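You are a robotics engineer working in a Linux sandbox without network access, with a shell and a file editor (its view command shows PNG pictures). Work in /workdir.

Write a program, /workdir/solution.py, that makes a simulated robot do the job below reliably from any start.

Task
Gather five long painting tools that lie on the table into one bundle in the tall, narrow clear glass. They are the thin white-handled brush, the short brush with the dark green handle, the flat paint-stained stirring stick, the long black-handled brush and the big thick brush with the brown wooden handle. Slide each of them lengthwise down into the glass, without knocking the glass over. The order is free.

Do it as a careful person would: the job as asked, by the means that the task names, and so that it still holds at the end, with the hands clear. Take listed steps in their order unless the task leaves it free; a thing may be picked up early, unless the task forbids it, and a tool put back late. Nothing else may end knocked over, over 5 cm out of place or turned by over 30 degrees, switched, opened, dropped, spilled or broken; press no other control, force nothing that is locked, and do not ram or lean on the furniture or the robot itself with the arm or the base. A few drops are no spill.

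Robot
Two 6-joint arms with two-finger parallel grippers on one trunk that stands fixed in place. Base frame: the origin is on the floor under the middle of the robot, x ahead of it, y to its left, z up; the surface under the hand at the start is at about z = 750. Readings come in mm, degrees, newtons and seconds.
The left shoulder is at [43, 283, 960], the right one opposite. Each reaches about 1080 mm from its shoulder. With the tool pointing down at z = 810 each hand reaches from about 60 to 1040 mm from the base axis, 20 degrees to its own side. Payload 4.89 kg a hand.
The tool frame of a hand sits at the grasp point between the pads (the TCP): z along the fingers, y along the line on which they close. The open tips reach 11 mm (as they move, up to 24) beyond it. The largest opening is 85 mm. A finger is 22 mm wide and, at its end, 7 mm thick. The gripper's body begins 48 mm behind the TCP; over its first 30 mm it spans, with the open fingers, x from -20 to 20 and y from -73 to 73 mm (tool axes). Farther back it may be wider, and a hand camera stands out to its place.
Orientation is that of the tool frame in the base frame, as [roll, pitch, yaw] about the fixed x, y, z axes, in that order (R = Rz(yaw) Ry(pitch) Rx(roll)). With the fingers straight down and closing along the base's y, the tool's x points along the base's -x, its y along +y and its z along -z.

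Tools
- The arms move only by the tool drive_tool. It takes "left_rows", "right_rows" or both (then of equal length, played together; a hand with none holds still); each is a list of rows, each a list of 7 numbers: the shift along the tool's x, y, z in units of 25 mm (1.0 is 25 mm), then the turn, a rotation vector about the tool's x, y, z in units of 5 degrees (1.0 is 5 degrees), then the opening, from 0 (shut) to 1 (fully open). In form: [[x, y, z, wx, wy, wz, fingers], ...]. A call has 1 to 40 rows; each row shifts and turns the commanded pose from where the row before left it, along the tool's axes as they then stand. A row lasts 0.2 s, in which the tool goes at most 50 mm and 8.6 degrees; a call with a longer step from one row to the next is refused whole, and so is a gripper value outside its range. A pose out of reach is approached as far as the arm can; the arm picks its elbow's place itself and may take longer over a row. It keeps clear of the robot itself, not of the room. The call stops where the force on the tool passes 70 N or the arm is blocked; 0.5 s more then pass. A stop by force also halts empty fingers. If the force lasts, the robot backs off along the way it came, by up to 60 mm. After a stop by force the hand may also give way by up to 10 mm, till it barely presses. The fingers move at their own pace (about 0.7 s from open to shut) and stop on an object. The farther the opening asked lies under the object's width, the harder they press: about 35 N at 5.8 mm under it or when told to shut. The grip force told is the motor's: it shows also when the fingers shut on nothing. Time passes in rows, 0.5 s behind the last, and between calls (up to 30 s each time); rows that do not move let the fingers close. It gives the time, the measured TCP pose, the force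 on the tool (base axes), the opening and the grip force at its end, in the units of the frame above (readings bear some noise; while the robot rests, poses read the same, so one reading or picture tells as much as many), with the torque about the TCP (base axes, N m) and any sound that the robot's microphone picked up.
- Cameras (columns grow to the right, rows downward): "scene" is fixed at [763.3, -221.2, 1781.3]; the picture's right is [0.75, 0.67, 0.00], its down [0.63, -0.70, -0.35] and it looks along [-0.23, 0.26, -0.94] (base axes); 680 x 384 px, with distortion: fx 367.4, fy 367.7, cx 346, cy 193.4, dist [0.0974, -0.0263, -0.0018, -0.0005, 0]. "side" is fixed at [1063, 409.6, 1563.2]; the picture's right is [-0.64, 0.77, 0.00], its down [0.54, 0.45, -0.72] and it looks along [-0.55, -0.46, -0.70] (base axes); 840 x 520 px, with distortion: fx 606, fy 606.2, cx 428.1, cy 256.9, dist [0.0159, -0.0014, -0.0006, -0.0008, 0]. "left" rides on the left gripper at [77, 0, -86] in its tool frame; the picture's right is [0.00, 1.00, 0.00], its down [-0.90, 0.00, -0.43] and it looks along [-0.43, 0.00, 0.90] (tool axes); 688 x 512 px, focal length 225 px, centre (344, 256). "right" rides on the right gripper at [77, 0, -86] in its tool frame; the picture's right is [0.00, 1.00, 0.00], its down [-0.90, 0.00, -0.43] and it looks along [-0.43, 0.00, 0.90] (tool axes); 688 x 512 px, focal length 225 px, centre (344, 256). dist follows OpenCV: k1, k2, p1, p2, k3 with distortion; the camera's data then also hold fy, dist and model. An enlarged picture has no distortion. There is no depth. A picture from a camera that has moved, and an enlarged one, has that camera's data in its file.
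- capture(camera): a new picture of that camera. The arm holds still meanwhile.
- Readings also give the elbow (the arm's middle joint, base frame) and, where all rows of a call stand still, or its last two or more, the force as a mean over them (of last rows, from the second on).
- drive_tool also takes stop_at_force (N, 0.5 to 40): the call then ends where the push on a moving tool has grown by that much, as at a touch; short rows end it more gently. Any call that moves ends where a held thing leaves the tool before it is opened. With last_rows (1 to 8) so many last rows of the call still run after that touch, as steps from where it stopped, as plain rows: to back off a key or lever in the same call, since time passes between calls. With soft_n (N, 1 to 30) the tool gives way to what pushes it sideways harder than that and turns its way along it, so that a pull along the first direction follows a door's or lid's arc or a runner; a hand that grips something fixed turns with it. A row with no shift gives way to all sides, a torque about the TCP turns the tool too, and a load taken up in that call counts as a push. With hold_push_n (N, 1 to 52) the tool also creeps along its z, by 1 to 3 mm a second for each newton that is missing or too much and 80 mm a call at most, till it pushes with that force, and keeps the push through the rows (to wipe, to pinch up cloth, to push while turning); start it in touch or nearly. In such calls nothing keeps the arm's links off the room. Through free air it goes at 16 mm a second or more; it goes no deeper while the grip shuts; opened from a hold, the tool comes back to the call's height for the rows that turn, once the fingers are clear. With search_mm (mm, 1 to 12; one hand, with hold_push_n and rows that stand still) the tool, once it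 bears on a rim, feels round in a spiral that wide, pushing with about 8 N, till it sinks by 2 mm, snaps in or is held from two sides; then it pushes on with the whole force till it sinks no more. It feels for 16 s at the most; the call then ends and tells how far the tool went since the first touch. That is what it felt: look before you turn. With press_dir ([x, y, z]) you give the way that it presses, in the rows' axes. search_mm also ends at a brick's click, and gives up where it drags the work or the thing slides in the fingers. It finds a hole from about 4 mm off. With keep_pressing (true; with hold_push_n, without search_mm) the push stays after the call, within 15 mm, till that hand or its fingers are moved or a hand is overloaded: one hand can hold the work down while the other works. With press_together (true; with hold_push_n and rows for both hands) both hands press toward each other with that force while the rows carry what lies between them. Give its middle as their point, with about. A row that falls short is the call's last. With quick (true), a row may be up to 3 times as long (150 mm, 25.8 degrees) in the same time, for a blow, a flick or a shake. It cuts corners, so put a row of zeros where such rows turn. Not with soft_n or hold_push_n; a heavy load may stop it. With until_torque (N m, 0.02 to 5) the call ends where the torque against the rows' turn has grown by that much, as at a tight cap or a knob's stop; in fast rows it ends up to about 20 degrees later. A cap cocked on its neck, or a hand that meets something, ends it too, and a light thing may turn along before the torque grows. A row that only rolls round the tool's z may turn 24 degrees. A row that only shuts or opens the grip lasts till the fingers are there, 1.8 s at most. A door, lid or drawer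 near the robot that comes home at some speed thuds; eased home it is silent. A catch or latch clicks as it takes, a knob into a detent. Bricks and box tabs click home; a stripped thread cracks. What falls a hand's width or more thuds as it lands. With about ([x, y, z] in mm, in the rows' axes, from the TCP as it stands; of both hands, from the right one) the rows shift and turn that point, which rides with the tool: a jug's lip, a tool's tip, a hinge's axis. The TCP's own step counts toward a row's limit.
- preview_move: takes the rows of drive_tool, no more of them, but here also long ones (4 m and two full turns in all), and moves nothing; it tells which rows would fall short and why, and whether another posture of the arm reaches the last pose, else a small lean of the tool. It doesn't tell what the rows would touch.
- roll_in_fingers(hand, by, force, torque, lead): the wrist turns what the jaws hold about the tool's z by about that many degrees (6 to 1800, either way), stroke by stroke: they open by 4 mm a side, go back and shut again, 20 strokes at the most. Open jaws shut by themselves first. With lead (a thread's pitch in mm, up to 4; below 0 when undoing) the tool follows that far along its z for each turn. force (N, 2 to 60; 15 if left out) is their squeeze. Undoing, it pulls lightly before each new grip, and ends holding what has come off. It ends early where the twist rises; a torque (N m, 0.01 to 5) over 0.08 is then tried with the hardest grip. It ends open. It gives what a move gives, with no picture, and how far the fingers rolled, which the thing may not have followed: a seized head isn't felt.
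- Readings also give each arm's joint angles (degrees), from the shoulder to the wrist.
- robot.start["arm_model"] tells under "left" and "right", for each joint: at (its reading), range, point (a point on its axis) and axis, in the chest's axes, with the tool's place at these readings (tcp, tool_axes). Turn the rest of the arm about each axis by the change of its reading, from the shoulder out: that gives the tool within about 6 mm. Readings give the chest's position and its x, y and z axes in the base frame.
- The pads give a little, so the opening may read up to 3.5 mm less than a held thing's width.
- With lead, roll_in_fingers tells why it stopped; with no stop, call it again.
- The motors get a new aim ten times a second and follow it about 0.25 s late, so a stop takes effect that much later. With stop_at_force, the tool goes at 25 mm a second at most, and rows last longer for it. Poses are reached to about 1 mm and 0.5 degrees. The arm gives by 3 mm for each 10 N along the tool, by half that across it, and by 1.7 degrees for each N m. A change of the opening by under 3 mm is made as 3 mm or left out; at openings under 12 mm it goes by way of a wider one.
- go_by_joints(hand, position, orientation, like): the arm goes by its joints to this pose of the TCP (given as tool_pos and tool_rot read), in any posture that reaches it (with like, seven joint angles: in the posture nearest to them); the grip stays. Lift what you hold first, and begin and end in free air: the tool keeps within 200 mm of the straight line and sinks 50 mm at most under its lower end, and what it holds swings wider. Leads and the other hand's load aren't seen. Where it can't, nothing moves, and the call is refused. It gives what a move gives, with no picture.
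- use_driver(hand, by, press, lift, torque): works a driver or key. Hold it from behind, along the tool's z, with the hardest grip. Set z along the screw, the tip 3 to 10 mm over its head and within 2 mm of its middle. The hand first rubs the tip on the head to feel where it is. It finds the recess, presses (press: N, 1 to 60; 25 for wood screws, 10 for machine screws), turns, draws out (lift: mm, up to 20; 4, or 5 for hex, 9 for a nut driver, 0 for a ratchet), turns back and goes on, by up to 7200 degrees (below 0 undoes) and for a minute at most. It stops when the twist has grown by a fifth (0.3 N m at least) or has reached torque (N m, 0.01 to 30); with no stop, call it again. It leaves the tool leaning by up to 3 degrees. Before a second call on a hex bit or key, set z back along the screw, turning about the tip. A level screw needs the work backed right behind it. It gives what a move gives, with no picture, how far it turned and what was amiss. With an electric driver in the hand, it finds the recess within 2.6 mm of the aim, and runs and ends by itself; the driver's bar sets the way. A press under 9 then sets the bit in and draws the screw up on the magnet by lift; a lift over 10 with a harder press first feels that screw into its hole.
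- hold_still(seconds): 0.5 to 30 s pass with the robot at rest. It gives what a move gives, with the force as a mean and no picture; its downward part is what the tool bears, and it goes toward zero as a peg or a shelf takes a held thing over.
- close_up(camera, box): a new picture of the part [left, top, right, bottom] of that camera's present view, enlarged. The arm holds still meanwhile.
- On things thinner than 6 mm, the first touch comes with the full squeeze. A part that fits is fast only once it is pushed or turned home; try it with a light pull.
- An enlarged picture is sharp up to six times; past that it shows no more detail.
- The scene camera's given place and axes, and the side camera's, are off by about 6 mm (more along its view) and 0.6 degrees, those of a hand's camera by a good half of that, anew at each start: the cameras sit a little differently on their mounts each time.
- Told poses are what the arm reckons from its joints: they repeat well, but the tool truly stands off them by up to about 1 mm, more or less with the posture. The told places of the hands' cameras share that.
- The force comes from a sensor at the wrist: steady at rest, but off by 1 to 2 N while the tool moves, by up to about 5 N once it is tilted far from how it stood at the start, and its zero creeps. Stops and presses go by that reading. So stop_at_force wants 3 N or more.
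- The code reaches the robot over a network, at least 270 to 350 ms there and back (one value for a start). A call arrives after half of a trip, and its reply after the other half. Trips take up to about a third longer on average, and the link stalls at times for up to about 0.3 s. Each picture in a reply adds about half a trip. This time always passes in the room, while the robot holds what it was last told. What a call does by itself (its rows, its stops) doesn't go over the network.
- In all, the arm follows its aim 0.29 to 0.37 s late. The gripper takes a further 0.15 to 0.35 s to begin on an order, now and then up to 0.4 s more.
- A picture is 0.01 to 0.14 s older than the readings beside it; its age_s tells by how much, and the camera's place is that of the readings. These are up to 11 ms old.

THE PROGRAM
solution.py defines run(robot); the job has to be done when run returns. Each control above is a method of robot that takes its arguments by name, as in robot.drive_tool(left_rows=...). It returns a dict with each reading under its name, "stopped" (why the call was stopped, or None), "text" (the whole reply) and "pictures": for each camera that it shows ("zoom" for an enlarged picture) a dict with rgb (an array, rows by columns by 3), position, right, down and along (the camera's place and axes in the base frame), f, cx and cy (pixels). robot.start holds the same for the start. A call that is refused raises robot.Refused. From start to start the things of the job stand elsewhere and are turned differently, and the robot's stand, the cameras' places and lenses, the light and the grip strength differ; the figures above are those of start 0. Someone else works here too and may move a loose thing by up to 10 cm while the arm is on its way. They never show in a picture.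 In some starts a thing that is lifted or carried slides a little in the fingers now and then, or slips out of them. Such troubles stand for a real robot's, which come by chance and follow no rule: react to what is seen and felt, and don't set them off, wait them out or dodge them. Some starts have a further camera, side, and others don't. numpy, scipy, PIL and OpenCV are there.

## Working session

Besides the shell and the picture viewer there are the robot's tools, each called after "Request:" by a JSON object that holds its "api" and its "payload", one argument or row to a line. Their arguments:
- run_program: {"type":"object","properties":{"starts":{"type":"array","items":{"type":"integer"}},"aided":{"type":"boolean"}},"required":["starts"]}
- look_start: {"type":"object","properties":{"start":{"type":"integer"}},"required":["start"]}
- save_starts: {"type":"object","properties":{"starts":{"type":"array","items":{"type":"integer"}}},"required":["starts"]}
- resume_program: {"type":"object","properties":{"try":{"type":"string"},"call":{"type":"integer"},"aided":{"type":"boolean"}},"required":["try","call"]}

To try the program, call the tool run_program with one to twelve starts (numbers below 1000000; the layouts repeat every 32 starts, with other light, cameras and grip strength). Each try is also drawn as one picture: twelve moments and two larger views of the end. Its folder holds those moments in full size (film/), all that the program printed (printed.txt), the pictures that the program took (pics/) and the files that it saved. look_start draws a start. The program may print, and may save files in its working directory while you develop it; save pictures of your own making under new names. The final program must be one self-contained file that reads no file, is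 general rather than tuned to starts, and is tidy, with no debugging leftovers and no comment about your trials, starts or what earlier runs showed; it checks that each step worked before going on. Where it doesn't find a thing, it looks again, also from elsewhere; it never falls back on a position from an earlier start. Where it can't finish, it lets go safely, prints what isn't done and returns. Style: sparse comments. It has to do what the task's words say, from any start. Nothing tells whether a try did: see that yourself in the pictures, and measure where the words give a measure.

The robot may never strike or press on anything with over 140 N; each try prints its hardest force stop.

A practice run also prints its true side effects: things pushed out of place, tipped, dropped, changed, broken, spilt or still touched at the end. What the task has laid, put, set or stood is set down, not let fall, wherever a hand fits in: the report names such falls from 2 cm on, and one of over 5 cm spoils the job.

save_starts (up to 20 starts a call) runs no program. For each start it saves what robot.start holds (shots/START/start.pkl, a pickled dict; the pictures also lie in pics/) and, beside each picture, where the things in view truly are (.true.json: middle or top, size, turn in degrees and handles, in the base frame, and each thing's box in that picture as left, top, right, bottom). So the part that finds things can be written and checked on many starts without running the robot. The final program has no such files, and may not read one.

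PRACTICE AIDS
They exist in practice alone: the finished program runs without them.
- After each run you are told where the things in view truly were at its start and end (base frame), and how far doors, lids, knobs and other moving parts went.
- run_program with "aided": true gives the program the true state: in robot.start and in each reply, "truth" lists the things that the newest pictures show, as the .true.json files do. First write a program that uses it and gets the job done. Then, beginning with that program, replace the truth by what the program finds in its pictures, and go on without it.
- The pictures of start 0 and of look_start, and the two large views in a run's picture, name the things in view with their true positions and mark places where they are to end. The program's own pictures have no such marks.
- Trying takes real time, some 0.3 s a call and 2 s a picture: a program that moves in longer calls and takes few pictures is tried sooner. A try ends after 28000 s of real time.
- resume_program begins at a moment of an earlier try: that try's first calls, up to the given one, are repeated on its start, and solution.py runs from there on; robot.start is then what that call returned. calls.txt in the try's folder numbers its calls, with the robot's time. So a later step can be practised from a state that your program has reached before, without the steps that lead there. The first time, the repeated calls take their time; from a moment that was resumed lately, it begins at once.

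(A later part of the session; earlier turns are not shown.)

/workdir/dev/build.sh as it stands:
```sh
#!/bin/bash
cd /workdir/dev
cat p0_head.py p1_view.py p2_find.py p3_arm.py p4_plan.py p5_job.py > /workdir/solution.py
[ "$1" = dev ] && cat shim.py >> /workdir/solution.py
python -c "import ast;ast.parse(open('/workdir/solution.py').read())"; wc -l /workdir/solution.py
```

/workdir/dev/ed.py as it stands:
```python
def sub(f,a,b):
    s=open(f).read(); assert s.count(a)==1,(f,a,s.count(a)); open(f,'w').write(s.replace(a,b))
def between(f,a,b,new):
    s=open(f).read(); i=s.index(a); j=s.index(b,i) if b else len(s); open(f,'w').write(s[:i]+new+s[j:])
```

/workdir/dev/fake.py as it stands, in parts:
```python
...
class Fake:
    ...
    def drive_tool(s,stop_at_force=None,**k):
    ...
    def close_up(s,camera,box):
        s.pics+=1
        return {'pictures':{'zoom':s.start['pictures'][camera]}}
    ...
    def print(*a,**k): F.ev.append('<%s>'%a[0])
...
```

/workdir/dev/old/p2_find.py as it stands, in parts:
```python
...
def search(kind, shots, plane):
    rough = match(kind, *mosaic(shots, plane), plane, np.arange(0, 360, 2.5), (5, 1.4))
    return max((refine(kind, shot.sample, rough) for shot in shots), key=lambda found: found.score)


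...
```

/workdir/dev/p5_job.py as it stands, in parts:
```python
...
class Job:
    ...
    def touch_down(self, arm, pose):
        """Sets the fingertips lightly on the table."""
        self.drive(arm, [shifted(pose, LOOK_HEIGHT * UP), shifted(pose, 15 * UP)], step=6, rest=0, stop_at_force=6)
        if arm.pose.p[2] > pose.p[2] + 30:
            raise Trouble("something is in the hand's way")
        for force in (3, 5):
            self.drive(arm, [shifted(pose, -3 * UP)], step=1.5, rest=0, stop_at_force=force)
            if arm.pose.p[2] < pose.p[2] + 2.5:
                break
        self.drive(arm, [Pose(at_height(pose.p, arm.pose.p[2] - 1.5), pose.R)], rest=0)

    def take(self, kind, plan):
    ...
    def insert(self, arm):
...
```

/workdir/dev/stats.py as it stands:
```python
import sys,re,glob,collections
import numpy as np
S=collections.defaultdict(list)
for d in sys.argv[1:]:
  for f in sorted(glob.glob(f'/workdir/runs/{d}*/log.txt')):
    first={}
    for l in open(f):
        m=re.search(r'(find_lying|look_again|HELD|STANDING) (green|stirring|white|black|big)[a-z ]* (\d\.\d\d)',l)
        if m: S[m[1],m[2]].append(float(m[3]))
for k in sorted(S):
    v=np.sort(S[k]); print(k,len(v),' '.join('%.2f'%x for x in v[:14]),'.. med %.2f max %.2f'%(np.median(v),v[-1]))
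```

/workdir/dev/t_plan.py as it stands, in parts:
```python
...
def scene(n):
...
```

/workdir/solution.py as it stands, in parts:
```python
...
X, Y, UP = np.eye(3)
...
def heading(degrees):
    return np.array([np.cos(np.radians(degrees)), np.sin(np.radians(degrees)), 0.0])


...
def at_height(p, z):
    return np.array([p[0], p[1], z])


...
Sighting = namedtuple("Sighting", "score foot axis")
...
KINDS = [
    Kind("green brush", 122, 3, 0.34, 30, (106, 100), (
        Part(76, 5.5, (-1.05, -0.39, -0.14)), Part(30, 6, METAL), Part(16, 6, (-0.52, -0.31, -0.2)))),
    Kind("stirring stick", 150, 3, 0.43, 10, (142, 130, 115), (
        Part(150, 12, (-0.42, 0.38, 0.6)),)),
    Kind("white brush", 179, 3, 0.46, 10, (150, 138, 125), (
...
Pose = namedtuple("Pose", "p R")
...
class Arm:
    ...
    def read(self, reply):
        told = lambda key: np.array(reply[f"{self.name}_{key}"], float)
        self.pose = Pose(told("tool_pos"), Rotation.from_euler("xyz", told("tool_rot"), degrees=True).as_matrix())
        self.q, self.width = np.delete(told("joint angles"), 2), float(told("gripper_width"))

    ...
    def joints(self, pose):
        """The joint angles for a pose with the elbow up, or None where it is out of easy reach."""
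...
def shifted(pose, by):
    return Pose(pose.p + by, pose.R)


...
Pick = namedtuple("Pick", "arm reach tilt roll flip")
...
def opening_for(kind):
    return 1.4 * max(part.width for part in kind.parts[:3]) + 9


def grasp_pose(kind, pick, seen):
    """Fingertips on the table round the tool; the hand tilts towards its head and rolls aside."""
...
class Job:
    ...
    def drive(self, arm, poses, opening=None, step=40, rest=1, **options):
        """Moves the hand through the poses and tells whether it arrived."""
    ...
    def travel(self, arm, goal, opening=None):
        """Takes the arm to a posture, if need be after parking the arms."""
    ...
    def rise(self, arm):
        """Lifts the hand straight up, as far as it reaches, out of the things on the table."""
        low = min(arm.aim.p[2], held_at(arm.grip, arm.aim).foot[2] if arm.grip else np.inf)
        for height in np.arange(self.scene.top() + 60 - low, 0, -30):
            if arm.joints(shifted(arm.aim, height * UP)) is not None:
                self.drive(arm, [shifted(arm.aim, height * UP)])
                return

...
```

Request:
{"api": "run_program", "payload": {
  "starts": [88],
  "aided": true
}}

```text
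start 88: the program ran to its end; ended at 196 s after 109 calls; force stops 2, the hardest at 70 N; side effects: none; picture: runs/013_start88/film.png
truly, at the start (base frame, mm): white brush middle [730.0, -126.0, 753.0], turned -21.0 degrees; tall glass middle [624.0, 37.0, 825.0], turned 125.0 degrees; green brush middle [720.0, -153.0, 753.0], turned -13.0 degrees; stirring stick middle [693.0, 428.0, 752.0], turned 81.0 degrees; art brush middle [339.0, 300.0, 755.0], turned 152.0 degrees; big wooden brush middle [538.0, 107.0, 756.0], turned -95.0 degrees; folded kitchen paper middle [438.0, -124.0, 762.0], its own corners [[478.0, -278.0, 751.0], [502.0, -4.0, 750.0], [364.0, 27.0, 750.0], [377.0, -239.0, 750.0]], 100% lying open; used kitchen paper middle [608.0, -227.0, 751.0], its own corners [[498.0, -288.0, 750.0], [703.0, -345.0, 750.0], [719.0, -145.0, 758.0], [531.0, -78.0, 750.0]], 100% lying open; pleated white paper middle [317.0, -107.0, 756.0], its own corners [[341.0, -168.0, 750.0], [349.0, -80.0, 750.0], [295.0, -28.0, 750.0], [288.0, -146.0, 752.0]], 87% lying open
truly, at the end (base frame, mm): white brush middle [730.0, -126.0, 753.0], turned -21.0 degrees; tall glass middle [624.0, 37.0, 825.0], turned 125.0 degrees; green brush middle [720.0, -153.0, 753.0], turned -13.0 degrees; stirring stick middle [693.0, 428.0, 752.0], turned 81.0 degrees; art brush middle [342.0, 299.0, 755.0], turned 152.0 degrees; big wooden brush middle [538.0, 107.0, 756.0], turned -95.0 degrees; sponge with red paint middle [335.0, 67.0, 765.0]; folded kitchen paper middle [438.0, -124.0, 762.0], its own corners [[478.0, -278.0, 751.0], [502.0, -4.0, 750.0], [364.0, 27.0, 750.0], [377.0, -239.0, 750.0]], 100% lying open; used kitchen paper middle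 [608.0, -227.0, 751.0], its own corners [[498.0, -288.0, 750.0], [703.0, -345.0, 750.0], [719.0, -145.0, 758.0], [531.0, -78.0, 750.0]], 100% lying open; pleated white paper middle [317.0, -107.0, 756.0], its own corners [[341.0, -168.0, 750.0], [349.0, -80.0, 750.0], [295.0, -28.0, 750.0], [288.0, -146.0, 752.0]], 87% lying open
95 0 1.5 0 z -0.5 -0.4 F 3.8 w 7.6 
95 0 2.5 0 z -0.3 -0.3 F 10.3 w 7.6 
95 0 1.5 15 z -0.5 0.0 F 0.6 w 7.6 stopped in row 1 (left hand): the force on the tool changed by as much as was asked; the c
95 0 2.5 15 z -0.4 -0.1 F 3.1 w 7.6 stopped in row 1 (left hand): the force on the tool passed its limit at 70 N (the readings
95 0 2.5 40 z -0.4 -0.3 F 10.4 w 7.6 
95 0 0.5 15 z -0.2 0.0 F 4.4 w 7.6 
95 10 1.5 15 z -0.2 -0.1 F 0.7 w 7.2 stopped in row 1 (left hand): the force on the tool changed by as much as was asked; the c
95 10 2.5 15 z -0.1 0.2 F 1.1 w 7.2 stopped in row 1 (left hand): the force on the tool changed by as much as was asked; the c
95 10 2.5 8 z -0.3 -0.0 F 3.7 w 7.2 stopped in row 1 (left hand): the force on the tool changed by as much as was asked; the c
95 -10 2.5 15 z -0.3 -0.2 F 0.7 w 8.0 stopped in row 1 (left hand): the force on the tool changed by as much as was asked; the c
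95 20 2.5 15 z 14.1 14.1 F 0.3 w 0.0 
95 20 2.5 8 z 14.1 14.1 F 0.2 w 0.0 
110 0 2 0 z -0.4 0.6 F 0.3 w 8.4 stopped in row 1 (left hand): the force on the tool passed its limit at 70 N (the readings
110 0 2 0 z -0.4 -0.4 F 7.4 w 8.4 
110 10 3 0 z 11.3 11.3 F 0.8 w 0.0 
110 10 3 15 z 11.4 11.4 F 0.4 w 0.0 
110 10 1 8 z 12.2 11.4 F 1.0 w 0.0 
110 5 2.5 15 z -0.4 -0.2 F 1.1 w 8.0 stopped in row 1 (left hand): the force on the tool changed by as much as was asked; the c
```

```bash
cd /workdir/dev && ./build.sh && cat >> /workdir/solution.py <<'E'


def run(robot):
    job=Job(robot); arm=job.arms[0]; job.scene.bottles=lambda x,y:0*x+500
    T={t['name']:t for t in robot.start['truth']}
    first=True; k=KINDS[3]
    for th,press,guard in product((0,10),(0,.6,1.5),(15,40)):
      out=[]
      for s in (90,100,110,120):
        t=T['art brush']; b=heading(t['yaw']); seen=Sighting(1,np.array(t['centre'])-b*k.length/2,b)
        pose=grasp_pose(k,Pick(arm,s,th,0,1),seen)
        if first: job.travel(arm,arm.joints(shifted(pose,100*UP)),opening_for(k)); first=False
        job.drive(arm,[shifted(pose,12*UP),shifted(pose,5*UP)],opening=opening_for(k),rest=3)
        for f in (3,5):
            job.drive(arm,[shifted(pose,-3*UP)],step=1.5,rest=0,stop_at_force=f)
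            if arm.pose.p[2]<pose.p[2]+2.5: break
        job.drive(arm,[Pose(at_height(pose.p,arm.pose.p[2]-press),pose.R)],rest=0); z0=arm.pose.p[2]-pose.p[2]
        r=robot.drive_tool(left_rows=[[0,0,0.002,0,0,0,0]]*4,stop_at_force=guard); arm.opening=0; arm.read(r); w0=arm.width
        if r['stopped']: arm.aim=arm.pose
        job.drive(arm,[],opening=opening_for(k),rest=3)
        out.append('z%.1f w%.1f %s'%(z0,w0,'-' if not r['stopped'] else '70!' if 'limit' in r['stopped'] else 'G'))
      print(th,press,guard,*out,sep=' | ')
E
```

```text
1127 /workdir/solution.py
```

Request:
{"api": "run_program", "payload": {
  "starts": [88],
  "aided": true
}}

```text
start 88: the program ran to its end; ended at 484 s after 253 calls; force stops 7, the hardest at 70 N; side effects: none; picture: runs/014_start88/film.png
truly, at the start (base frame, mm): white brush middle [730.0, -126.0, 753.0], turned -21.0 degrees; tall glass middle [624.0, 37.0, 825.0], turned 125.0 degrees; green brush middle [720.0, -153.0, 753.0], turned -13.0 degrees; stirring stick middle [693.0, 428.0, 752.0], turned 81.0 degrees; art brush middle [339.0, 300.0, 755.0], turned 152.0 degrees; big wooden brush middle [538.0, 107.0, 756.0], turned -95.0 degrees; folded kitchen paper middle [438.0, -124.0, 762.0], its own corners [[478.0, -278.0, 751.0], [502.0, -4.0, 750.0], [364.0, 27.0, 750.0], [377.0, -239.0, 750.0]], 100% lying open; used kitchen paper middle [608.0, -227.0, 751.0], its own corners [[498.0, -288.0, 750.0], [703.0, -345.0, 750.0], [719.0, -145.0, 758.0], [531.0, -78.0, 750.0]], 100% lying open; pleated white paper middle [317.0, -107.0, 756.0], its own corners [[341.0, -168.0, 750.0], [349.0, -80.0, 750.0], [295.0, -28.0, 750.0], [288.0, -146.0, 752.0]], 87% lying open
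truly, at the end (base frame, mm): white brush middle [730.0, -126.0, 753.0], turned -21.0 degrees; tall glass middle [624.0, 37.0, 825.0], turned 125.0 degrees; green brush middle [720.0, -153.0, 753.0], turned -13.0 degrees; stirring stick middle [693.0, 428.0, 752.0], turned 81.0 degrees; art brush middle [341.0, 301.0, 753.0], turned 150.0 degrees; big wooden brush middle [538.0, 107.0, 756.0], turned -95.0 degrees; sponge with red paint middle [335.0, 67.0, 765.0]; folded kitchen paper middle [438.0, -124.0, 762.0], its own corners [[478.0, -278.0, 751.0], [502.0, -4.0, 750.0], [364.0, 27.0, 750.0], [377.0, -239.0, 750.0]], 100% lying open; used kitchen paper middle [608.0, -227.0, 751.0], its own corners [[498.0, -288.0, 750.0], [703.0, -345.0, 750.0], [719.0, -145.0, 758.0], [531.0, -78.0, 750.0]], 100% lying open; pleated white paper middle [317.0, -107.0, 756.0], its own corners [[341.0, -168.0, 750.0], [349.0, -80.0, 750.0], [295.0, -28.0, 750.0], [288.0, -146.0, 752.0]], 87% lying open
0 | 0 | 15 | z-0.1 w7.6 - | z-0.1 w8.0 - | z-0.4 w8.4 - | z-0.2 w8.7 -
0 | 0 | 40 | z-0.2 w7.6 - | z-0.4 w8.0 - | z-0.4 w8.4 - | z-0.4 w8.7 -
0 | 0.6 | 15 | z-0.3 w7.6 - | z-0.3 w8.0 G | z-0.3 w8.4 - | z-0.3 w8.7 70!
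0 | 0.6 | 40 | z-0.2 w7.6 - | z-0.2 w8.0 - | z-0.3 w8.4 - | z-0.2 w8.7 70!
0 | 1.5 | 15 | z-0.3 w7.6 G | z-0.2 w8.0 G | z-0.3 w8.4 G | z-0.3 w8.7 70!
0 | 1.5 | 40 | z-0.3 w7.6 - | z-0.2 w8.0 - | z-0.3 w8.4 - | z-0.3 w8.7 70!
10 | 0 | 15 | z-0.2 w7.2 - | z-0.2 w7.6 - | z9.0 w0.0 - | z9.0 w0.0 -
10 | 0 | 40 | z-0.2 w7.2 - | z-0.1 w7.6 - | z7.6 w0.0 - | z7.2 w0.0 -
10 | 0.6 | 15 | z-0.2 w7.2 G | z-0.2 w7.6 G | z5.4 w0.0 - | z5.8 w0.0 -
10 | 0.6 | 40 | z-0.4 w7.2 70! | z-0.2 w7.6 70! | z9.8 w0.0 - | z9.8 w0.0 -
10 | 1.5 | 15 | z-0.4 w7.2 G | z-0.4 w7.6 G | z4.3 w0.0 G | z5.7 w0.0 -
10 | 1.5 | 40 | z-0.3 w7.2 - | z-0.3 w7.6 70! | z5.7 w0.0 - | z7.0 w0.0 -
```

```bash
cd /workdir/dev; grep -h -o "hardest at [0-9]* N" ../runs/010_start55/log.txt | uniq -c; sed -n '1,400p' ../runs/014_start88/calls.txt | grep -i -c "short"; sed -n '150,156p' ../runs/014_start88/calls.txt | cut -c1-250; ./build.sh && cat >> /workdir/solution.py <<'E'


def run(robot):
    job=Job(robot); job.scene.bottles=lambda x,y:0*x+500
    T={t['name']:t for t in robot.start['truth']}; rng=np.random.default_rng(1)
    for ki,name,a,s,ths in [(0,'green brush',1,106,(30,20,30,20,10)),(2,'white brush',1,150,(10,10,20,10,0)),(1,'stirring stick',0,142,(10,10,0))]:
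      first=True; k=KINDS[ki]; arm=job.arms[a]
      for rep in range(2):
        out=[]
        for th in ths:
          t=T[name]; b=heading(t['yaw']); seen=Sighting(1,np.array(t['centre'])-b*k.length/2+np.cross(UP,b)*rng.uniform(-2,2),b)
          pose=grasp_pose(k,Pick(arm,s,th,0,1),seen)
          if first: job.travel(arm,arm.joints(shifted(pose,100*UP)),opening_for(k)); first=False
          job.drive(arm,[shifted(pose,15*UP),shifted(pose,8*UP)],opening=opening_for(k),rest=2)
          for f in (3,5):
              job.drive(arm,[shifted(pose,-3*UP)],step=1.5,rest=0,stop_at_force=f)
              if arm.pose.p[2]<pose.p[2]+2.5: break
          z0=arm.pose.p[2]-pose.p[2]; low=arm.aim
          r=getattr(robot,'drive_tool')(**{arm.name+'_rows':[[0,0,0.002,0,0,0,0]]*5},stop_at_force=15); arm.opening=0; arm.read(r); w0=arm.width; z1=arm.pose.p[2]-pose.p[2]
          if r['stopped']: arm.aim=arm.pose
          job.drive(arm,[shifted(pose,15*UP),shifted(pose,15*UP+30*b),shifted(pose,15*UP)],step=15,rest=0); w1=arm.width
          job.drive(arm,[shifted(low,UP)],step=8,rest=0); job.drive(arm,[],opening=opening_for(k),rest=3)
          job.drive(arm,[shifted(pose,15*UP)],rest=0)
          T.update({t['name']:t for t in robot.close_up(camera='scene',box=[150,50,500,330])['truth']})
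          out.append('t%d z%.1f/%.1f w%.1f/%.1f %s'%(th,z0,z1,w0,w1,'-' if not r['stopped'] else '70!' if 'limit' in r['stopped'] else 'G'))
        print(name[:5],*out,sep=' | ')
      job.rise(arm)
E
```

```text
0
150 284.4 s drive_tool
151 285.5 s drive_tool
152 287.6 s drive_tool
153 289.5 s drive_tool
154 290.7 s drive_tool
155 292.8 s drive_tool
156 295.3 s drive_tool
1127 /workdir/solution.py
```

Request:
{"api": "run_program", "payload": {
  "starts": [36,108],
  "aided": true
}}

```text
start 36: the program ran to its end; ended at 396 s after 214 calls; force stops 0; side effects: none; picture: runs/015_start36/film.png
truly, at the start (base frame, mm): white brush middle [730.0, -176.0, 753.0], turned -21.0 degrees; tall glass middle [737.0, 114.0, 825.0], turned -179.0 degrees; green brush middle [720.0, -203.0, 753.0], turned -13.0 degrees; stirring stick middle [730.0, 306.0, 752.0], turned -136.0 degrees; art brush middle [577.0, 116.0, 755.0], turned -163.0 degrees; big wooden brush middle [701.0, -1.0, 756.0], turned -10.0 degrees; orange paint pump middle [944.0, 275.0, 988.0], slid to -0.0 (shut 0.0, open 13.0); folded kitchen paper middle [438.0, -174.0, 762.0], its own corners [[478.0, -328.0, 751.0], [502.0, -54.0, 750.0], [364.0, -23.0, 750.0], [377.0, -289.0, 750.0]], 100% lying open; orange paint bottle middle [930.0, 275.0, 851.0], turned 90.0 degrees; masking tape middle [830.0, 470.0, 762.0], turned 90.0 degrees; green paint pump middle [974.0, 140.0, 988.0], slid to -0.0 (shut 0.0, open 13.0); used kitchen paper middle [608.0, -277.0, 751.0], its own corners [[498.0, -338.0, 750.0], [703.0, -395.0, 750.0], [719.0, -195.0, 758.0], [531.0, -128.0, 750.0]], 100% lying open
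truly, at the end (base frame, mm): white brush middle [733.0, -169.0, 753.0], turned -19.0 degrees; tall glass middle [737.0, 114.0, 825.0], turned -179.0 degrees; green brush middle [718.0, -199.0, 753.0], turned -7.0 degrees; stirring stick middle [726.0, 293.0, 752.0], turned -136.0 degrees; art brush middle [577.0, 116.0, 755.0], turned -163.0 degrees; big wooden brush middle [701.0, -1.0, 756.0], turned -10.0 degrees; red paint pump middle [1034.0, -130.0, 988.0], slid to -0.0 (shut 0.0, open 13.0); red paint bottle middle [1020.0, -130.0, 851.0], turned 90.0 degrees; orange paint pump middle [944.0, 275.0, 988.0], slid to -0.0 (shut 0.0, open 13.0); feta tub middle [888.0, -387.0, 794.0], turned 90.0 degrees; orange paint bottle middle [930.0, 275.0, 851.0], turned 90.0 degrees; used kitchen paper middle [608.0, -277.0, 751.0], its own corners [[498.0, -338.0, 750.0], [703.0, -395.0, 750.0], [719.0, -195.0, 758.0], [531.0, -128.0, 750.0]], 100% lying open; yellow paint pump middle [1004.0, 5.0, 988.0], slid to -0.0 (shut 0.0, open 13.0); yellow paint bottle middle [990.0, 5.0, 851.0], turned 90.0 degrees; green paint pump middle [974.0, 140.0, 988.0], slid to -0.0 (shut 0.0, open 13.0); green paint bottle middle [960.0, 140.0, 851.0], turned 90.0 degrees
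truly, parts that move: orange paint pump slides from 0 (shut) to 13 (open) mm: -0 at the start, -0 to -0 on the way, -0 at the end; green paint pump slides from 0 (shut) to 13 (open) mm: -0 at the start, -0 to -0 on the way, -0 at the end; red paint pump slides from 0 (shut) to 13 (open) mm: -0 at the start, -0 to -0 on the way, -0 at the end; yellow paint pump slides from 0 (shut) to 13 (open) mm: -0 at the start, -0 to -0 on the way, -0 at the end
green | t30 z-0.1/0.1 w5.4/5.4 - | t20 z-0.3/-0.3 w6.1/6.1 - | t30 z-0.2/-0.1 w6.1/6.1 - | t20 z-0.3/-0.3 w6.1/6.1 - | t10 z-0.1/0.8 w5.1/5.1 -
green | t30 z-0.3/-0.3 w6.1/6.1 - | t20 z-0.3/-0.1 w6.1/6.1 - | t30 z-0.0/-0.0 w6.1/6.1 - | t20 z-0.4/-0.4 w6.1/6.1 - | t10 z-0.4/-0.0 w5.4/5.4 -
white | t10 z-0.3/0.2 w5.4/5.4 - | t10 z-0.4/-0.0 w5.4/5.4 - | t20 z-0.4/-0.2 w6.5/6.5 - | t10 z-0.3/-0.3 w5.4/5.4 - | t0 z-0.3/-0.3 w6.5/6.5 -
white | t10 z-0.5/0.3 w5.4/5.4 - | t10 z-0.3/0.7 w5.4/5.4 - | t20 z-0.5/-0.4 w6.5/6.5 - | t10 z-0.4/-0.2 w5.4/5.4 - | t0 z-0.4/-0.3 w6.5/6.5 -
stirr | t10 z-0.7/-0.2 w11.9/11.9 - | t10 z-0.6/-0.2 w11.9/11.9 - | t0 z-0.8/-0.3 w11.9/11.9 -
stirr | t10 z-0.7/-0.3 w11.9/11.9 - | t10 z-0.6/-0.2 w11.9/0.0 - | t0 z-0.7/-0.2 w11.9/11.9 -

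start 108: the program ran to its end; ended at 415 s after 214 calls; force stops 0; side effects: none; picture: runs/015_start108/film.png
truly, at the start (base frame, mm): white brush middle [730.0, -176.0, 753.0], turned -21.0 degrees; tall glass middle [809.0, 25.0, 825.0], turned 14.0 degrees; green brush middle [720.0, -203.0, 753.0], turned -13.0 degrees; stirring stick middle [667.0, 334.0, 752.0], turned -18.0 degrees; art brush middle [416.0, 276.0, 755.0], turned 6.0 degrees; big wooden brush middle [595.0, 5.0, 756.0], turned 117.0 degrees; folded kitchen paper middle [438.0, -174.0, 762.0], its own corners [[478.0, -328.0, 751.0], [502.0, -54.0, 750.0], [364.0, -23.0, 750.0], [377.0, -289.0, 750.0]], 100% lying open; used kitchen paper middle [608.0, -277.0, 751.0], its own corners [[498.0, -338.0, 750.0], [703.0, -395.0, 750.0], [719.0, -195.0, 758.0], [531.0, -128.0, 750.0]], 100% lying open; pleated white paper middle [317.0, -157.0, 756.0], its own corners [[341.0, -218.0, 750.0], [349.0, -130.0, 750.0], [295.0, -78.0, 750.0], [288.0, -196.0, 752.0]], 87% lying open
truly, at the end (base frame, mm): white brush middle [729.0, -179.0, 753.0], turned -19.0 degrees; tall glass middle [809.0, 25.0, 825.0], turned 14.0 degrees; green brush middle [717.0, -197.0, 753.0], turned -17.0 degrees; stirring stick middle [666.0, 338.0, 752.0], turned -16.0 degrees; art brush middle [416.0, 276.0, 755.0], turned 6.0 degrees; big wooden brush middle [595.0, 5.0, 756.0], turned 117.0 degrees; orange paint pump middle [944.0, 275.0, 988.0], slid to -0.0 (shut 0.0, open 13.0); orange paint bottle middle [930.0, 275.0, 851.0], turned 90.0 degrees; red paint pump middle [1034.0, -130.0, 988.0], slid to -0.0 (shut 0.0, open 13.0); masking tape middle [830.0, 470.0, 762.0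], turned 90.0 degrees; feta tub middle [888.0, -387.0, 794.0], turned 90.0 degrees; red paint bottle middle [1020.0, -130.0, 851.0], turned 90.0 degrees; used kitchen paper middle [608.0, -278.0, 751.0], its own corners [[498.0, -339.0, 750.0], [704.0, -396.0, 750.0], [719.0, -196.0, 757.0], [530.0, -129.0, 750.0]], 100% lying open; yellow paint pump middle [1004.0, 5.0, 988.0], slid to -0.0 (shut 0.0, open 13.0); green paint pump middle [974.0, 140.0, 988.0], slid to -0.0 (shut 0.0, open 13.0); yellow paint bottle middle [990.0, 5.0, 851.0], turned 90.0 degrees
truly, parts that move: red paint pump slides from 0 (shut) to 13 (open) mm: -0 at the start, -0 to -0 on the way, -0 at the end; yellow paint pump slides from 0 (shut) to 13 (open) mm: -0 at the start, -0 to -0 on the way, -0 at the end; green paint pump slides from 0 (shut) to 13 (open) mm: -0 at the start, -0 to -0 on the way, -0 at the end; orange paint pump slides from 0 (shut) to 13 (open) mm: -0 at the start, -0 to -0 on the way, -0 at the end
green | t30 z-0.3/-0.3 w6.0/6.0 - | t20 z-0.4/-0.4 w6.0/6.0 - | t30 z-0.4/-0.3 w6.0/6.0 - | t20 z-0.5/-0.3 w6.0/6.0 - | t10 z-0.2/0.1 w5.5/5.5 -
green | t30 z-0.4/-0.4 w6.0/6.0 - | t20 z-0.5/-0.4 w6.0/6.0 - | t30 z-0.3/-0.2 w6.0/6.0 - | t20 z-0.2/-0.2 w6.0/6.0 - | t10 z-0.2/-0.1 w5.3/5.3 -
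white | t10 z-0.2/-0.0 w5.5/5.5 - | t10 z-0.0/0.6 w6.0/6.0 - | t20 z-0.4/-0.3 w6.5/6.5 - | t10 z-0.1/0.3 w6.0/5.5 - | t0 z-0.4/-0.3 w6.5/6.5 -
white | t10 z-0.1/0.6 w5.5/5.5 - | t10 z-0.1/-0.0 w5.5/5.5 - | t20 z-0.3/-0.3 w6.5/6.5 - | t10 z-0.3/0.2 w5.5/5.5 - | t0 z-0.4/-0.4 w6.5/6.5 -
stirr | t10 z-0.9/-0.5 w12.0/12.0 - | t10 z-0.7/-0.2 w12.0/12.0 - | t0 z-1.0/-0.5 w12.0/12.0 -
stirr | t10 z-0.8/-0.4 w12.0/12.0 - | t10 z-0.9/-0.5 w12.0/12.0 - | t0 z-0.8/-0.3 w12.0/12.0 -
```

```bash
cd /workdir/dev && python - <<'E'
import sys; sys.path.insert(0,'/workdir/dev')
from ed import *
f='/workdir/dev/p5_job.py'
sub(f,'''            self.drive(arm, [shifted(pose, -3 * UP)], step=1.5, rest=0, stop_at_force=force)
            if arm.pose.p[2] < pose.p[2] + 2.5:
                break
        self.drive(arm, [Pose(at_height(pose.p, arm.pose.p[2] - 1.5), pose.R)], rest=0)
''','''            self.drive(arm, [shifted(pose, -6 * UP)], step=1.5, rest=0, stop_at_force=force)
            if arm.pose.p[2] < pose.p[2] + 2.5:
                break
''')
E
./build.sh dev
```

```text
1176 /workdir/solution.py
```

Request:
{"api": "run_program", "payload": {
  "starts": [130,163,197,230,264,297],
  "aided": true
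}}

```text
start 130: the program ran to its end; ended at 722 s after 206 calls; force stops 0; side effects: none; picture: runs/016_start130/film.png
truly, at the start (base frame, mm): white brush middle [730.0, -126.0, 753.0], turned -21.0 degrees; tall glass middle [454.0, 134.0, 825.0], turned 29.0 degrees; green brush middle [720.0, -153.0, 753.0], turned -13.0 degrees; stirring stick middle [601.0, 277.0, 752.0], turned 32.0 degrees; art brush middle [414.0, 394.0, 755.0], turned 34.0 degrees; big wooden brush middle [719.0, 132.0, 756.0], turned -88.0 degrees; folded kitchen paper middle [438.0, -124.0, 762.0], its own corners [[478.0, -278.0, 751.0], [502.0, -4.0, 750.0], [364.0, 27.0, 750.0], [377.0, -239.0, 750.0]], 100% lying open; used kitchen paper middle [608.0, -227.0, 751.0], its own corners [[498.0, -288.0, 750.0], [703.0, -345.0, 750.0], [719.0, -145.0, 758.0], [531.0, -78.0, 750.0]], 100% lying open; pleated white paper middle [317.0, -107.0, 756.0], its own corners [[341.0, -168.0, 750.0], [349.0, -80.0, 750.0], [295.0, -28.0, 750.0], [288.0, -146.0, 752.0]], 87% lying open
truly, at the end (base frame, mm): white brush middle [460.0, 126.0, 849.0], turned -4.0 degrees; tall glass middle [454.0, 134.0, 825.0], turned 29.0 degrees; green brush middle [461.0, 143.0, 824.0], turned 58.0 degrees; stirring stick middle [461.0, 138.0, 837.0], turned 25.0 degrees; art brush middle [466.0, 133.0, 871.0], turned 1.0 degrees; big wooden brush middle [461.0, 140.0, 886.0], turned -4.0 degrees; foam paint roller middle [330.0, -577.0, 815.0], turned 92.0 degrees; painted paper cushion middle [529.0, -567.0, 785.0]; roller head middle [330.0, -640.0, 827.0], turned to -1.6 degrees (shut 0.0, open 360.0)
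truly, parts that move: orange paint pump slides from 0 (shut) to 13 (open) mm: -0 at the start, -0 to -0 on the way, -0 at the end; green paint pump slides from 0 (shut) to 13 (open) mm: -0 at the start, -0 to -0 on the way, -0 at the end; yellow paint pump slides from 0 (shut) to 13 (open) mm: -0 at the start, -0 to -0 on the way, -0 at the end; red paint pump slides from 0 (shut) to 13 (open) mm: -0 at the start, -0 to -0 on the way, -0 at the end; roller head turns from 0 (shut) to 360 (open) degrees: -1.6 at the start, -1.6 to -1.6 on the way, -1.6 at the end
Trying again: the stirring stick slipped out of the fingers.
Trying again: the white brush slipped out of the fingers.
All five tools stand in the glass.

start 163: the program ran to its end; ended at 529 s after 173 calls; force stops 0; side effects: none; picture: runs/016_start163/film.png
truly, at the start (base frame, mm): white brush middle [730.0, -176.0, 753.0], turned -21.0 degrees; tall glass middle [817.0, 111.0, 825.0], turned 0.0 degrees; green brush middle [720.0, -203.0, 753.0], turned -13.0 degrees; stirring stick middle [321.0, 197.0, 752.0], turned -160.0 degrees; art brush middle [496.0, 288.0, 755.0], turned 140.0 degrees; big wooden brush middle [779.0, -29.0, 756.0], turned -33.0 degrees; orange paint pump middle [944.0, 275.0, 988.0], slid to -0.0 (shut 0.0, open 13.0); green paint pump middle [974.0, 140.0, 988.0], slid to -0.0 (shut 0.0, open 13.0); orange paint bottle middle [930.0, 275.0, 851.0], turned 90.0 degrees; folded kitchen paper middle [438.0, -174.0, 762.0], its own corners [[478.0, -328.0, 751.0], [502.0, -54.0, 750.0], [364.0, -23.0, 750.0], [377.0, -289.0, 750.0]], 100% lying open
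truly, at the end (base frame, mm): white brush middle [829.0, 109.0, 851.0], turned 8.0 degrees; tall glass middle [817.0, 111.0, 825.0], turned 0.0 degrees; green brush middle [828.0, 111.0, 823.0], turned 15.0 degrees; stirring stick middle [824.0, 118.0, 837.0], turned -167.0 degrees; art brush middle [826.0, 116.0, 872.0], turned -2.0 degrees; big wooden brush middle [830.0, 99.0, 884.0], turned -12.0 degrees; foam paint roller middle [330.0, -627.0, 815.0], turned 92.0 degrees; painted paper cushion middle [529.0, -617.0, 785.0]
truly, parts that move: orange paint pump slides from 0 (shut) to 13 (open) mm: -0 at the start, -0 to -0 on the way, -0 at the end; green paint pump slides from 0 (shut) to 13 (open) mm: -0 at the start, -0 to -0 on the way, -0 at the end; yellow paint pump slides from 0 (shut) to 13 (open) mm: -0 at the start, -0 to -0 on the way, -0 at the end; red paint pump slides from 0 (shut) to 13 (open) mm: -0 at the start, -0 to -0 on the way, -0 at the end
Trying again: the fingers missed the big wooden brush.
All five tools stand in the glass.

start 197: the program ran to its end; ended at 452 s after 142 calls; force stops 0; side effects: none; picture: runs/016_start197/film.png
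truly, at the start (base frame, mm): white brush middle [730.0, -126.0, 753.0], turned -21.0 degrees; tall glass middle [708.0, 97.0, 825.0], turned -53.0 degrees; green brush middle [720.0, -153.0, 753.0], turned -13.0 degrees; stirring stick middle [578.0, 232.0, 752.0], turned -170.0 degrees; art brush middle [433.0, 305.0, 755.0], turned 81.0 degrees; big wooden brush middle [602.0, 71.0, 756.0], turned 84.0 degrees; folded kitchen paper middle [438.0, -124.0, 762.0], its own corners [[478.0, -278.0, 751.0], [502.0, -4.0, 750.0], [364.0, 27.0, 750.0], [377.0, -239.0, 750.0]], 100% lying open; used kitchen paper middle [608.0, -227.0, 751.0], its own corners [[498.0, -288.0, 750.0], [703.0, -345.0, 750.0], [719.0, -145.0, 758.0], [531.0, -78.0, 750.0]], 100% lying open; pleated white paper middle [317.0, -107.0, 756.0], its own corners [[341.0, -168.0, 750.0], [349.0, -80.0, 750.0], [295.0, -28.0, 750.0], [288.0, -146.0, 752.0]], 87% lying open; orange paint pump middle [944.0, 325.0, 988.0], slid to -0.0 (shut 0.0, open 13.0)
truly, at the end (base frame, mm): white brush middle [716.0, 105.0, 851.0], turned 34.0 degrees; tall glass middle [708.0, 97.0, 825.0], turned -53.0 degrees; green brush middle [718.0, 105.0, 824.0], turned 53.0 degrees; stirring stick middle [719.0, 97.0, 837.0], turned 18.0 degrees; art brush middle [720.0, 90.0, 871.0], turned 7.0 degrees; big wooden brush middle [716.0, 98.0, 885.0], turned 6.0 degrees; foam paint roller middle [330.0, -577.0, 815.0], turned 92.0 degrees; painted paper cushion middle [529.0, -567.0, 785.0]; roller head middle [330.0, -640.0, 827.0], turned to -1.6 degrees (shut 0.0, open 360.0)
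truly, parts that move: orange paint pump slides from 0 (shut) to 13 (open) mm: -0 at the start, -0 to -0 on the way, -0 at the end; green paint pump slides from 0 (shut) to 13 (open) mm: -0 at the start, -0 to -0 on the way, -0 at the end; yellow paint pump slides from 0 (shut) to 13 (open) mm: -0 at the start, -0 to -0 on the way, -0 at the end; red paint pump slides from 0 (shut) to 13 (open) mm: -0 at the start, -0 to -0 on the way, -0 at the end; roller head turns from 0 (shut) to 360 (open) degrees: -1.6 at the start, -1.6 to -1.6 on the way, -1.6 at the end
All five tools stand in the glass.

start 230: the program ran to its end; ended at 513 s after 155 calls; force stops 0; side effects: none; picture: runs/016_start230/film.png
truly, at the start (base frame, mm): white brush middle [680.0, -226.0, 753.0], turned -21.0 degrees; tall glass middle [563.0, -48.0, 825.0], turned 67.0 degrees; green brush middle [670.0, -253.0, 753.0], turned -13.0 degrees; stirring stick middle [346.0, 161.0, 752.0], turned 121.0 degrees; art brush middle [351.0, 307.0, 755.0], turned -31.0 degrees; big wooden brush middle [550.0, 62.0, 756.0], turned 23.0 degrees; orange paint pump middle [894.0, 225.0, 988.0], slid to -0.0 (shut 0.0, open 13.0); green paint pump middle [924.0, 90.0, 988.0], slid to -0.0 (shut 0.0, open 13.0)
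truly, at the end (base frame, mm): white brush middle [568.0, -46.0, 850.0], turned 23.0 degrees; tall glass middle [563.0, -48.0, 825.0], turned 67.0 degrees; green brush middle [572.0, -47.0, 823.0], turned 19.0 degrees; stirring stick middle [571.0, -47.0, 837.0], turned -163.0 degrees; art brush middle [575.0, -54.0, 871.0], turned 4.0 degrees; big wooden brush middle [559.0, -45.0, 888.0], turned -9.0 degrees; lid middle [620.0, 640.0, 809.0], turned 90.0 degrees
truly, parts that move: orange paint pump slides from 0 (shut) to 13 (open) mm: -0 at the start, -0 to -0 on the way, -0 at the end; green paint pump slides from 0 (shut) to 13 (open) mm: -0 at the start, -0 to -0 on the way, -0 at the end; yellow paint pump slides from 0 (shut) to 13 (open) mm: -0 at the start, -0 to -0 on the way, -0 at the end; red paint pump slides from 0 (shut) to 13 (open) mm: -0 at the start, -0 to -0 on the way, -0 at the end
All five tools stand in the glass.

start 264: the program ran to its end; ended at 497 s after 152 calls; force stops 0; side effects: none; picture: runs/016_start264/film.png
truly, at the start (base frame, mm): white brush middle [730.0, -226.0, 753.0], turned -21.0 degrees; tall glass middle [583.0, 220.0, 825.0], turned -72.0 degrees; green brush middle [720.0, -253.0, 753.0], turned -13.0 degrees; stirring stick middle [320.0, 69.0, 752.0], turned 6.0 degrees; art brush middle [498.0, 58.0, 755.0], turned 125.0 degrees; big wooden brush middle [722.0, -93.0, 756.0], turned -164.0 degrees; used kitchen paper middle [608.0, -327.0, 751.0], its own corners [[498.0, -388.0, 750.0], [703.0, -445.0, 750.0], [719.0, -245.0, 758.0], [531.0, -178.0, 750.0]], 100% lying open; folded kitchen paper middle [438.0, -224.0, 762.0], its own corners [[478.0, -378.0, 751.0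], [502.0, -104.0, 750.0], [364.0, -73.0, 750.0], [377.0, -339.0, 750.0]], 100% lying open; red paint pump middle [1034.0, -180.0, 988.0], slid to -0.0 (shut 0.0, open 13.0); orange paint pump middle [944.0, 225.0, 988.0], slid to -0.0 (shut 0.0, open 13.0); feta tub middle [888.0, -437.0, 794.0], turned 90.0 degrees
truly, at the end (base frame, mm): white brush middle [593.0, 217.0, 851.0], turned 17.0 degrees; tall glass middle [583.0, 220.0, 825.0], turned -72.0 degrees; green brush middle [586.0, 230.0, 824.0], turned 82.0 degrees; stirring stick middle [594.0, 219.0, 837.0], turned 28.0 degrees; art brush middle [594.0, 231.0, 873.0], turned 33.0 degrees; big wooden brush middle [592.0, 220.0, 885.0], turned 14.0 degrees
truly, parts that move: red paint pump slides from 0 (shut) to 13 (open) mm: -0 at the start, -0 to -0 on the way, -0 at the end; orange paint pump slides from 0 (shut) to 13 (open) mm: -0 at the start, -0 to -0 on the way, -0 at the end; green paint pump slides from 0 (shut) to 13 (open) mm: -0 at the start, -0 to -0 on the way, -0 at the end; yellow paint pump slides from 0 (shut) to 13 (open) mm: -0 at the start, -0 to -0 on the way, -0 at the end
All five tools stand in the glass.

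start 297: the program ran to its end; ended at 668 s after 202 calls; force stops 0; side effects: none; picture: runs/016_start297/film.png
truly, at the start (base frame, mm): white brush middle [730.0, -226.0, 753.0], turned -21.0 degrees; tall glass middle [795.0, 69.0, 825.0], turned -108.0 degrees; green brush middle [720.0, -253.0, 753.0], turned -13.0 degrees; stirring stick middle [514.0, 314.0, 752.0], turned -143.0 degrees; art brush middle [519.0, 133.0, 755.0], turned 108.0 degrees; big wooden brush middle [596.0, -99.0, 756.0], turned 166.0 degrees; used kitchen paper middle [609.0, -326.0, 751.0], its own corners [[498.0, -387.0, 750.0], [704.0, -445.0, 750.0], [719.0, -245.0, 758.0], [531.0, -178.0, 750.0]], 100% lying open; folded kitchen paper middle [438.0, -224.0, 762.0], its own corners [[478.0, -378.0, 751.0], [502.0, -104.0, 750.0], [364.0, -73.0, 750.0], [377.0, -339.0, 750.0]], 100% lying open
truly, at the end (base frame, mm): white brush middle [808.0, 65.0, 851.0], turned 12.0 degrees; tall glass middle [795.0, 69.0, 825.0], turned -108.0 degrees; green brush middle [805.0, 75.0, 824.0], turned 35.0 degrees; stirring stick middle [801.0, 76.0, 838.0], turned -154.0 degrees; art brush middle [807.0, 57.0, 873.0], turned -13.0 degrees; big wooden brush middle [808.0, 73.0, 884.0], turned 10.0 degrees
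truly, parts that move: orange paint pump slides from 0 (shut) to 13 (open) mm: -0 at the start, -0 to -0 on the way, -0 at the end; green paint pump slides from 0 (shut) to 13 (open) mm: -0 at the start, -0 to -0 on the way, -0 at the end; yellow paint pump slides from 0 (shut) to 13 (open) mm: -0 at the start, -0 to -0 on the way, -0 at the end; red paint pump slides from 0 (shut) to 13 (open) mm: -0 at the start, -0 to -0 on the way, -0 at the end
Trying again: the green brush slipped out of the fingers.
Trying again: the fingers missed the stirring stick.
All five tools stand in the glass.
```

```bash
cd /workdir/dev && cat > ev.py <<'E'
import sys,re,glob
for d in sys.argv[1:]:
  for f in sorted(glob.glob(f'/workdir/runs/{d}*/log.txt')):
    L=open(f).read().split('\n'); print('==',f.split('/')[-2],L[-2])
    for i,l in enumerate(L):
        m=re.search(r'HELD .*dfoot \[(.*)\] dang (.*)',l)
        if m and (max(abs(float(x)) for x in m[1].split())>7 or abs(float(m[2]))>3): print(l[:170])
        if 'line_up None' in l or 'find_rim None' in l or 'look_again None' in l or 'passed its limit' in l or 'blocked' in l or ('TRUE tall' in l and i>12): print(l[:170])
        if 'stopped in' in l and 'changed by' in l and not re.search(r', 7[678]\d\.\d\] w',l): print(l[:110])
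        if 'TROUBLE' in l:
            for k in L[max(0,i-(2 if 'slipped' in l else 6)):i]:
                if 'TRUE' in k or ('slipped' in l and 'drive' in k and 'NOT' not in k): print('   ',k[:125])
            print(l)
            for k in L[i:]:
                if 'find_lying' in k and l.split('the ')[-2 if 'slipped' in l else -1].split()[0] in k: print('   ->',k); break
E
python ev.py 016; python stats.py 012 016
```

```text
== 016_start130 206  721.3 cpu 297
     64  226.6     drive r 5 [551.1, 244.2, 876.7] w 0.0 F [-0.2, 0.1, -0.2] stopped in row 5 (right hand): the held thing left t
     64  226.6       TRUE stirring stick [586.0, 267.0, 752.0] yaw 33.0 tilt 0 [750.0, 754.0]
 64  226.6 TROUBLE the stirring stick slipped out of the fingers
   ->  77  254.9 find_lying stirring stick 0.59 c=[582.3 266.  753. ] az 32.8 el 0.0
 91  333.7 find_raised HELD stirring stick 0.50 c=[ 448.4  137.6 1023.3] az -177.9 el 85.7 dfoot [12.9 -0.7  1. ] dang -4.0
    114  411.8     drive r 29 [614.3, 116.6, 1137.5] w 0.0 F [-2.8, 0.6, -0.5] stopped in row 14 (right hand): the held thing lef
    114  411.8       TRUE white brush [692.0, 114.0, 762.0] yaw 10.0 tilt 121 [749.0, 775.0]
114  411.8 TROUBLE the white brush slipped out of the fingers
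   -> 125  427.6 find_lying white brush 0.72 c=[696.9 117.1 753. ] az 11.8 el 0.0
140  510.8 find_raised HELD white brush 0.44 c=[ 432.   137.5 1052.2] az -177.4 el 85.5 dfoot [-1.7  0.1 -0.1] dang -4.3
== 016_start163 173  529.0 cpu 175
114  353.2 find_rim None
    120  368.0       TRUE big wooden brush [798.0, 57.0, 756.0] yaw -34.0 tilt 0 [750.0, 762.0]
122  374.4 TROUBLE the fingers missed the big wooden brush
   -> 134  389.7 find_lying big wooden brush 0.55 c=[799.5  57.6 756. ] az -34.1 el 0.0
139  422.5 find_rim None
141  426.0 find_rim None
== 016_start197 142  451.8 cpu 162
== 016_start230 155  512.5 cpu 208
129  395.6 find_rim None
== 016_start264 152  497.0 cpu 209
== 016_start297 202  667.8 cpu 307
     29   94.8     drive r 5 [767.0, -264.0, 877.1] w 0.0 F [0.7, 0.0, -1.7] stopped in row 5 (right hand): the held thing left t
     29   94.8       TRUE green brush [743.0, -258.0, 753.0] yaw -12.0 tilt 0 [750.0, 756.0]
 29   94.8 TROUBLE the green brush slipped out of the fingers
   ->  41  109.3 find_lying green brush 0.62 c=[ 745.2 -259.2  753. ] az -12.5 el 0.0
     82  288.6       TRUE stirring stick [461.0, 332.0, 752.0] yaw -144.0 tilt 0 [750.0, 754.0]
 84  295.2 TROUBLE the fingers missed the stirring stick
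   ->  98  327.1 find_lying stirring stick 0.59 c=[459.9 332.7 753. ] az 35.6 el 0.0
112  398.6 find_raised HELD stirring stick 0.51 c=[ 782.1   68.2 1015.7] az -166.2 el 86.9 dfoot [ 6.8  0.9 -7.4] dang -3.2
179  596.4 find_raised HELD big wooden brush 0.43 c=[ 817.3   68.6 1174.2] az -173.2 el 60.0 dfoot [98.5 12.  28.5] dang -30.0
179  596.4 line_up None
('HELD', 'big') 31 0.43 0.45 0.47 0.47 0.47 0.48 0.48 0.48 0.48 0.49 0.50 0.51 0.51 0.52 .. med 0.52 max 0.56
('HELD', 'black') 30 0.47 0.47 0.50 0.51 0.52 0.52 0.52 0.52 0.53 0.53 0.54 0.54 0.54 0.55 .. med 0.56 max 0.64
('HELD', 'green') 30 0.44 0.45 0.46 0.47 0.48 0.49 0.50 0.51 0.51 0.51 0.52 0.53 0.53 0.53 .. med 0.53 max 0.58
('HELD', 'stirring') 30 0.42 0.42 0.43 0.43 0.43 0.44 0.44 0.44 0.44 0.44 0.45 0.46 0.47 0.47 .. med 0.47 max 0.52
('HELD', 'white') 31 0.38 0.38 0.39 0.39 0.39 0.40 0.40 0.40 0.41 0.41 0.42 0.43 0.44 0.44 .. med 0.46 max 0.52
('STANDING', 'big') 10 0.28 0.32 0.34 0.35 0.35 0.35 0.36 0.43 0.45 0.46 .. med 0.35 max 0.46
('STANDING', 'black') 10 0.23 0.38 0.38 0.47 0.47 0.47 0.54 0.57 0.61 0.63 .. med 0.47 max 0.63
('STANDING', 'green') 10 0.18 0.24 0.24 0.28 0.28 0.31 0.33 0.34 0.34 0.36 .. med 0.30 max 0.36
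('STANDING', 'stirring') 10 0.37 0.46 0.47 0.47 0.47 0.49 0.49 0.50 0.52 0.52 .. med 0.48 max 0.52
('STANDING', 'white') 10 0.38 0.44 0.44 0.46 0.47 0.48 0.48 0.49 0.50 0.55 .. med 0.47 max 0.55
('find_lying', 'big') 34 0.23 0.23 0.24 0.24 0.25 0.27 0.27 0.42 0.48 0.49 0.49 0.49 0.54 0.54 .. med 0.55 max 0.66
('find_lying', 'black') 25 0.25 0.54 0.54 0.54 0.55 0.55 0.59 0.59 0.60 0.60 0.60 0.60 0.61 0.61 .. med 0.61 max 0.68
('find_lying', 'green') 16 0.27 0.29 0.30 0.30 0.32 0.53 0.54 0.54 0.54 0.54 0.55 0.55 0.55 0.55 .. med 0.54 max 0.62
('find_lying', 'stirring') 22 0.38 0.46 0.48 0.48 0.54 0.58 0.58 0.58 0.59 0.59 0.59 0.59 0.59 0.60 .. med 0.59 max 0.60
('find_lying', 'white') 24 0.33 0.70 0.70 0.70 0.71 0.72 0.72 0.72 0.72 0.72 0.72 0.72 0.72 0.73 .. med 0.72 max 0.74
('look_again', 'big') 11 0.43 0.44 0.45 0.46 0.48 0.49 0.49 0.51 0.51 0.52 0.54 .. med 0.49 max 0.54
('look_again', 'black') 12 0.49 0.50 0.51 0.53 0.54 0.54 0.57 0.57 0.58 0.58 0.58 0.60 .. med 0.55 max 0.60
('look_again', 'green') 11 0.39 0.41 0.42 0.42 0.42 0.42 0.44 0.48 0.49 0.49 0.57 .. med 0.42 max 0.57
('look_again', 'stirring') 14 0.43 0.46 0.51 0.51 0.52 0.52 0.52 0.52 0.53 0.53 0.53 0.53 0.54 0.54 .. med 0.52 max 0.54
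('look_again', 'white') 12 0.66 0.66 0.67 0.67 0.70 0.70 0.70 0.70 0.70 0.71 0.71 0.71 .. med 0.70 max 0.71
```

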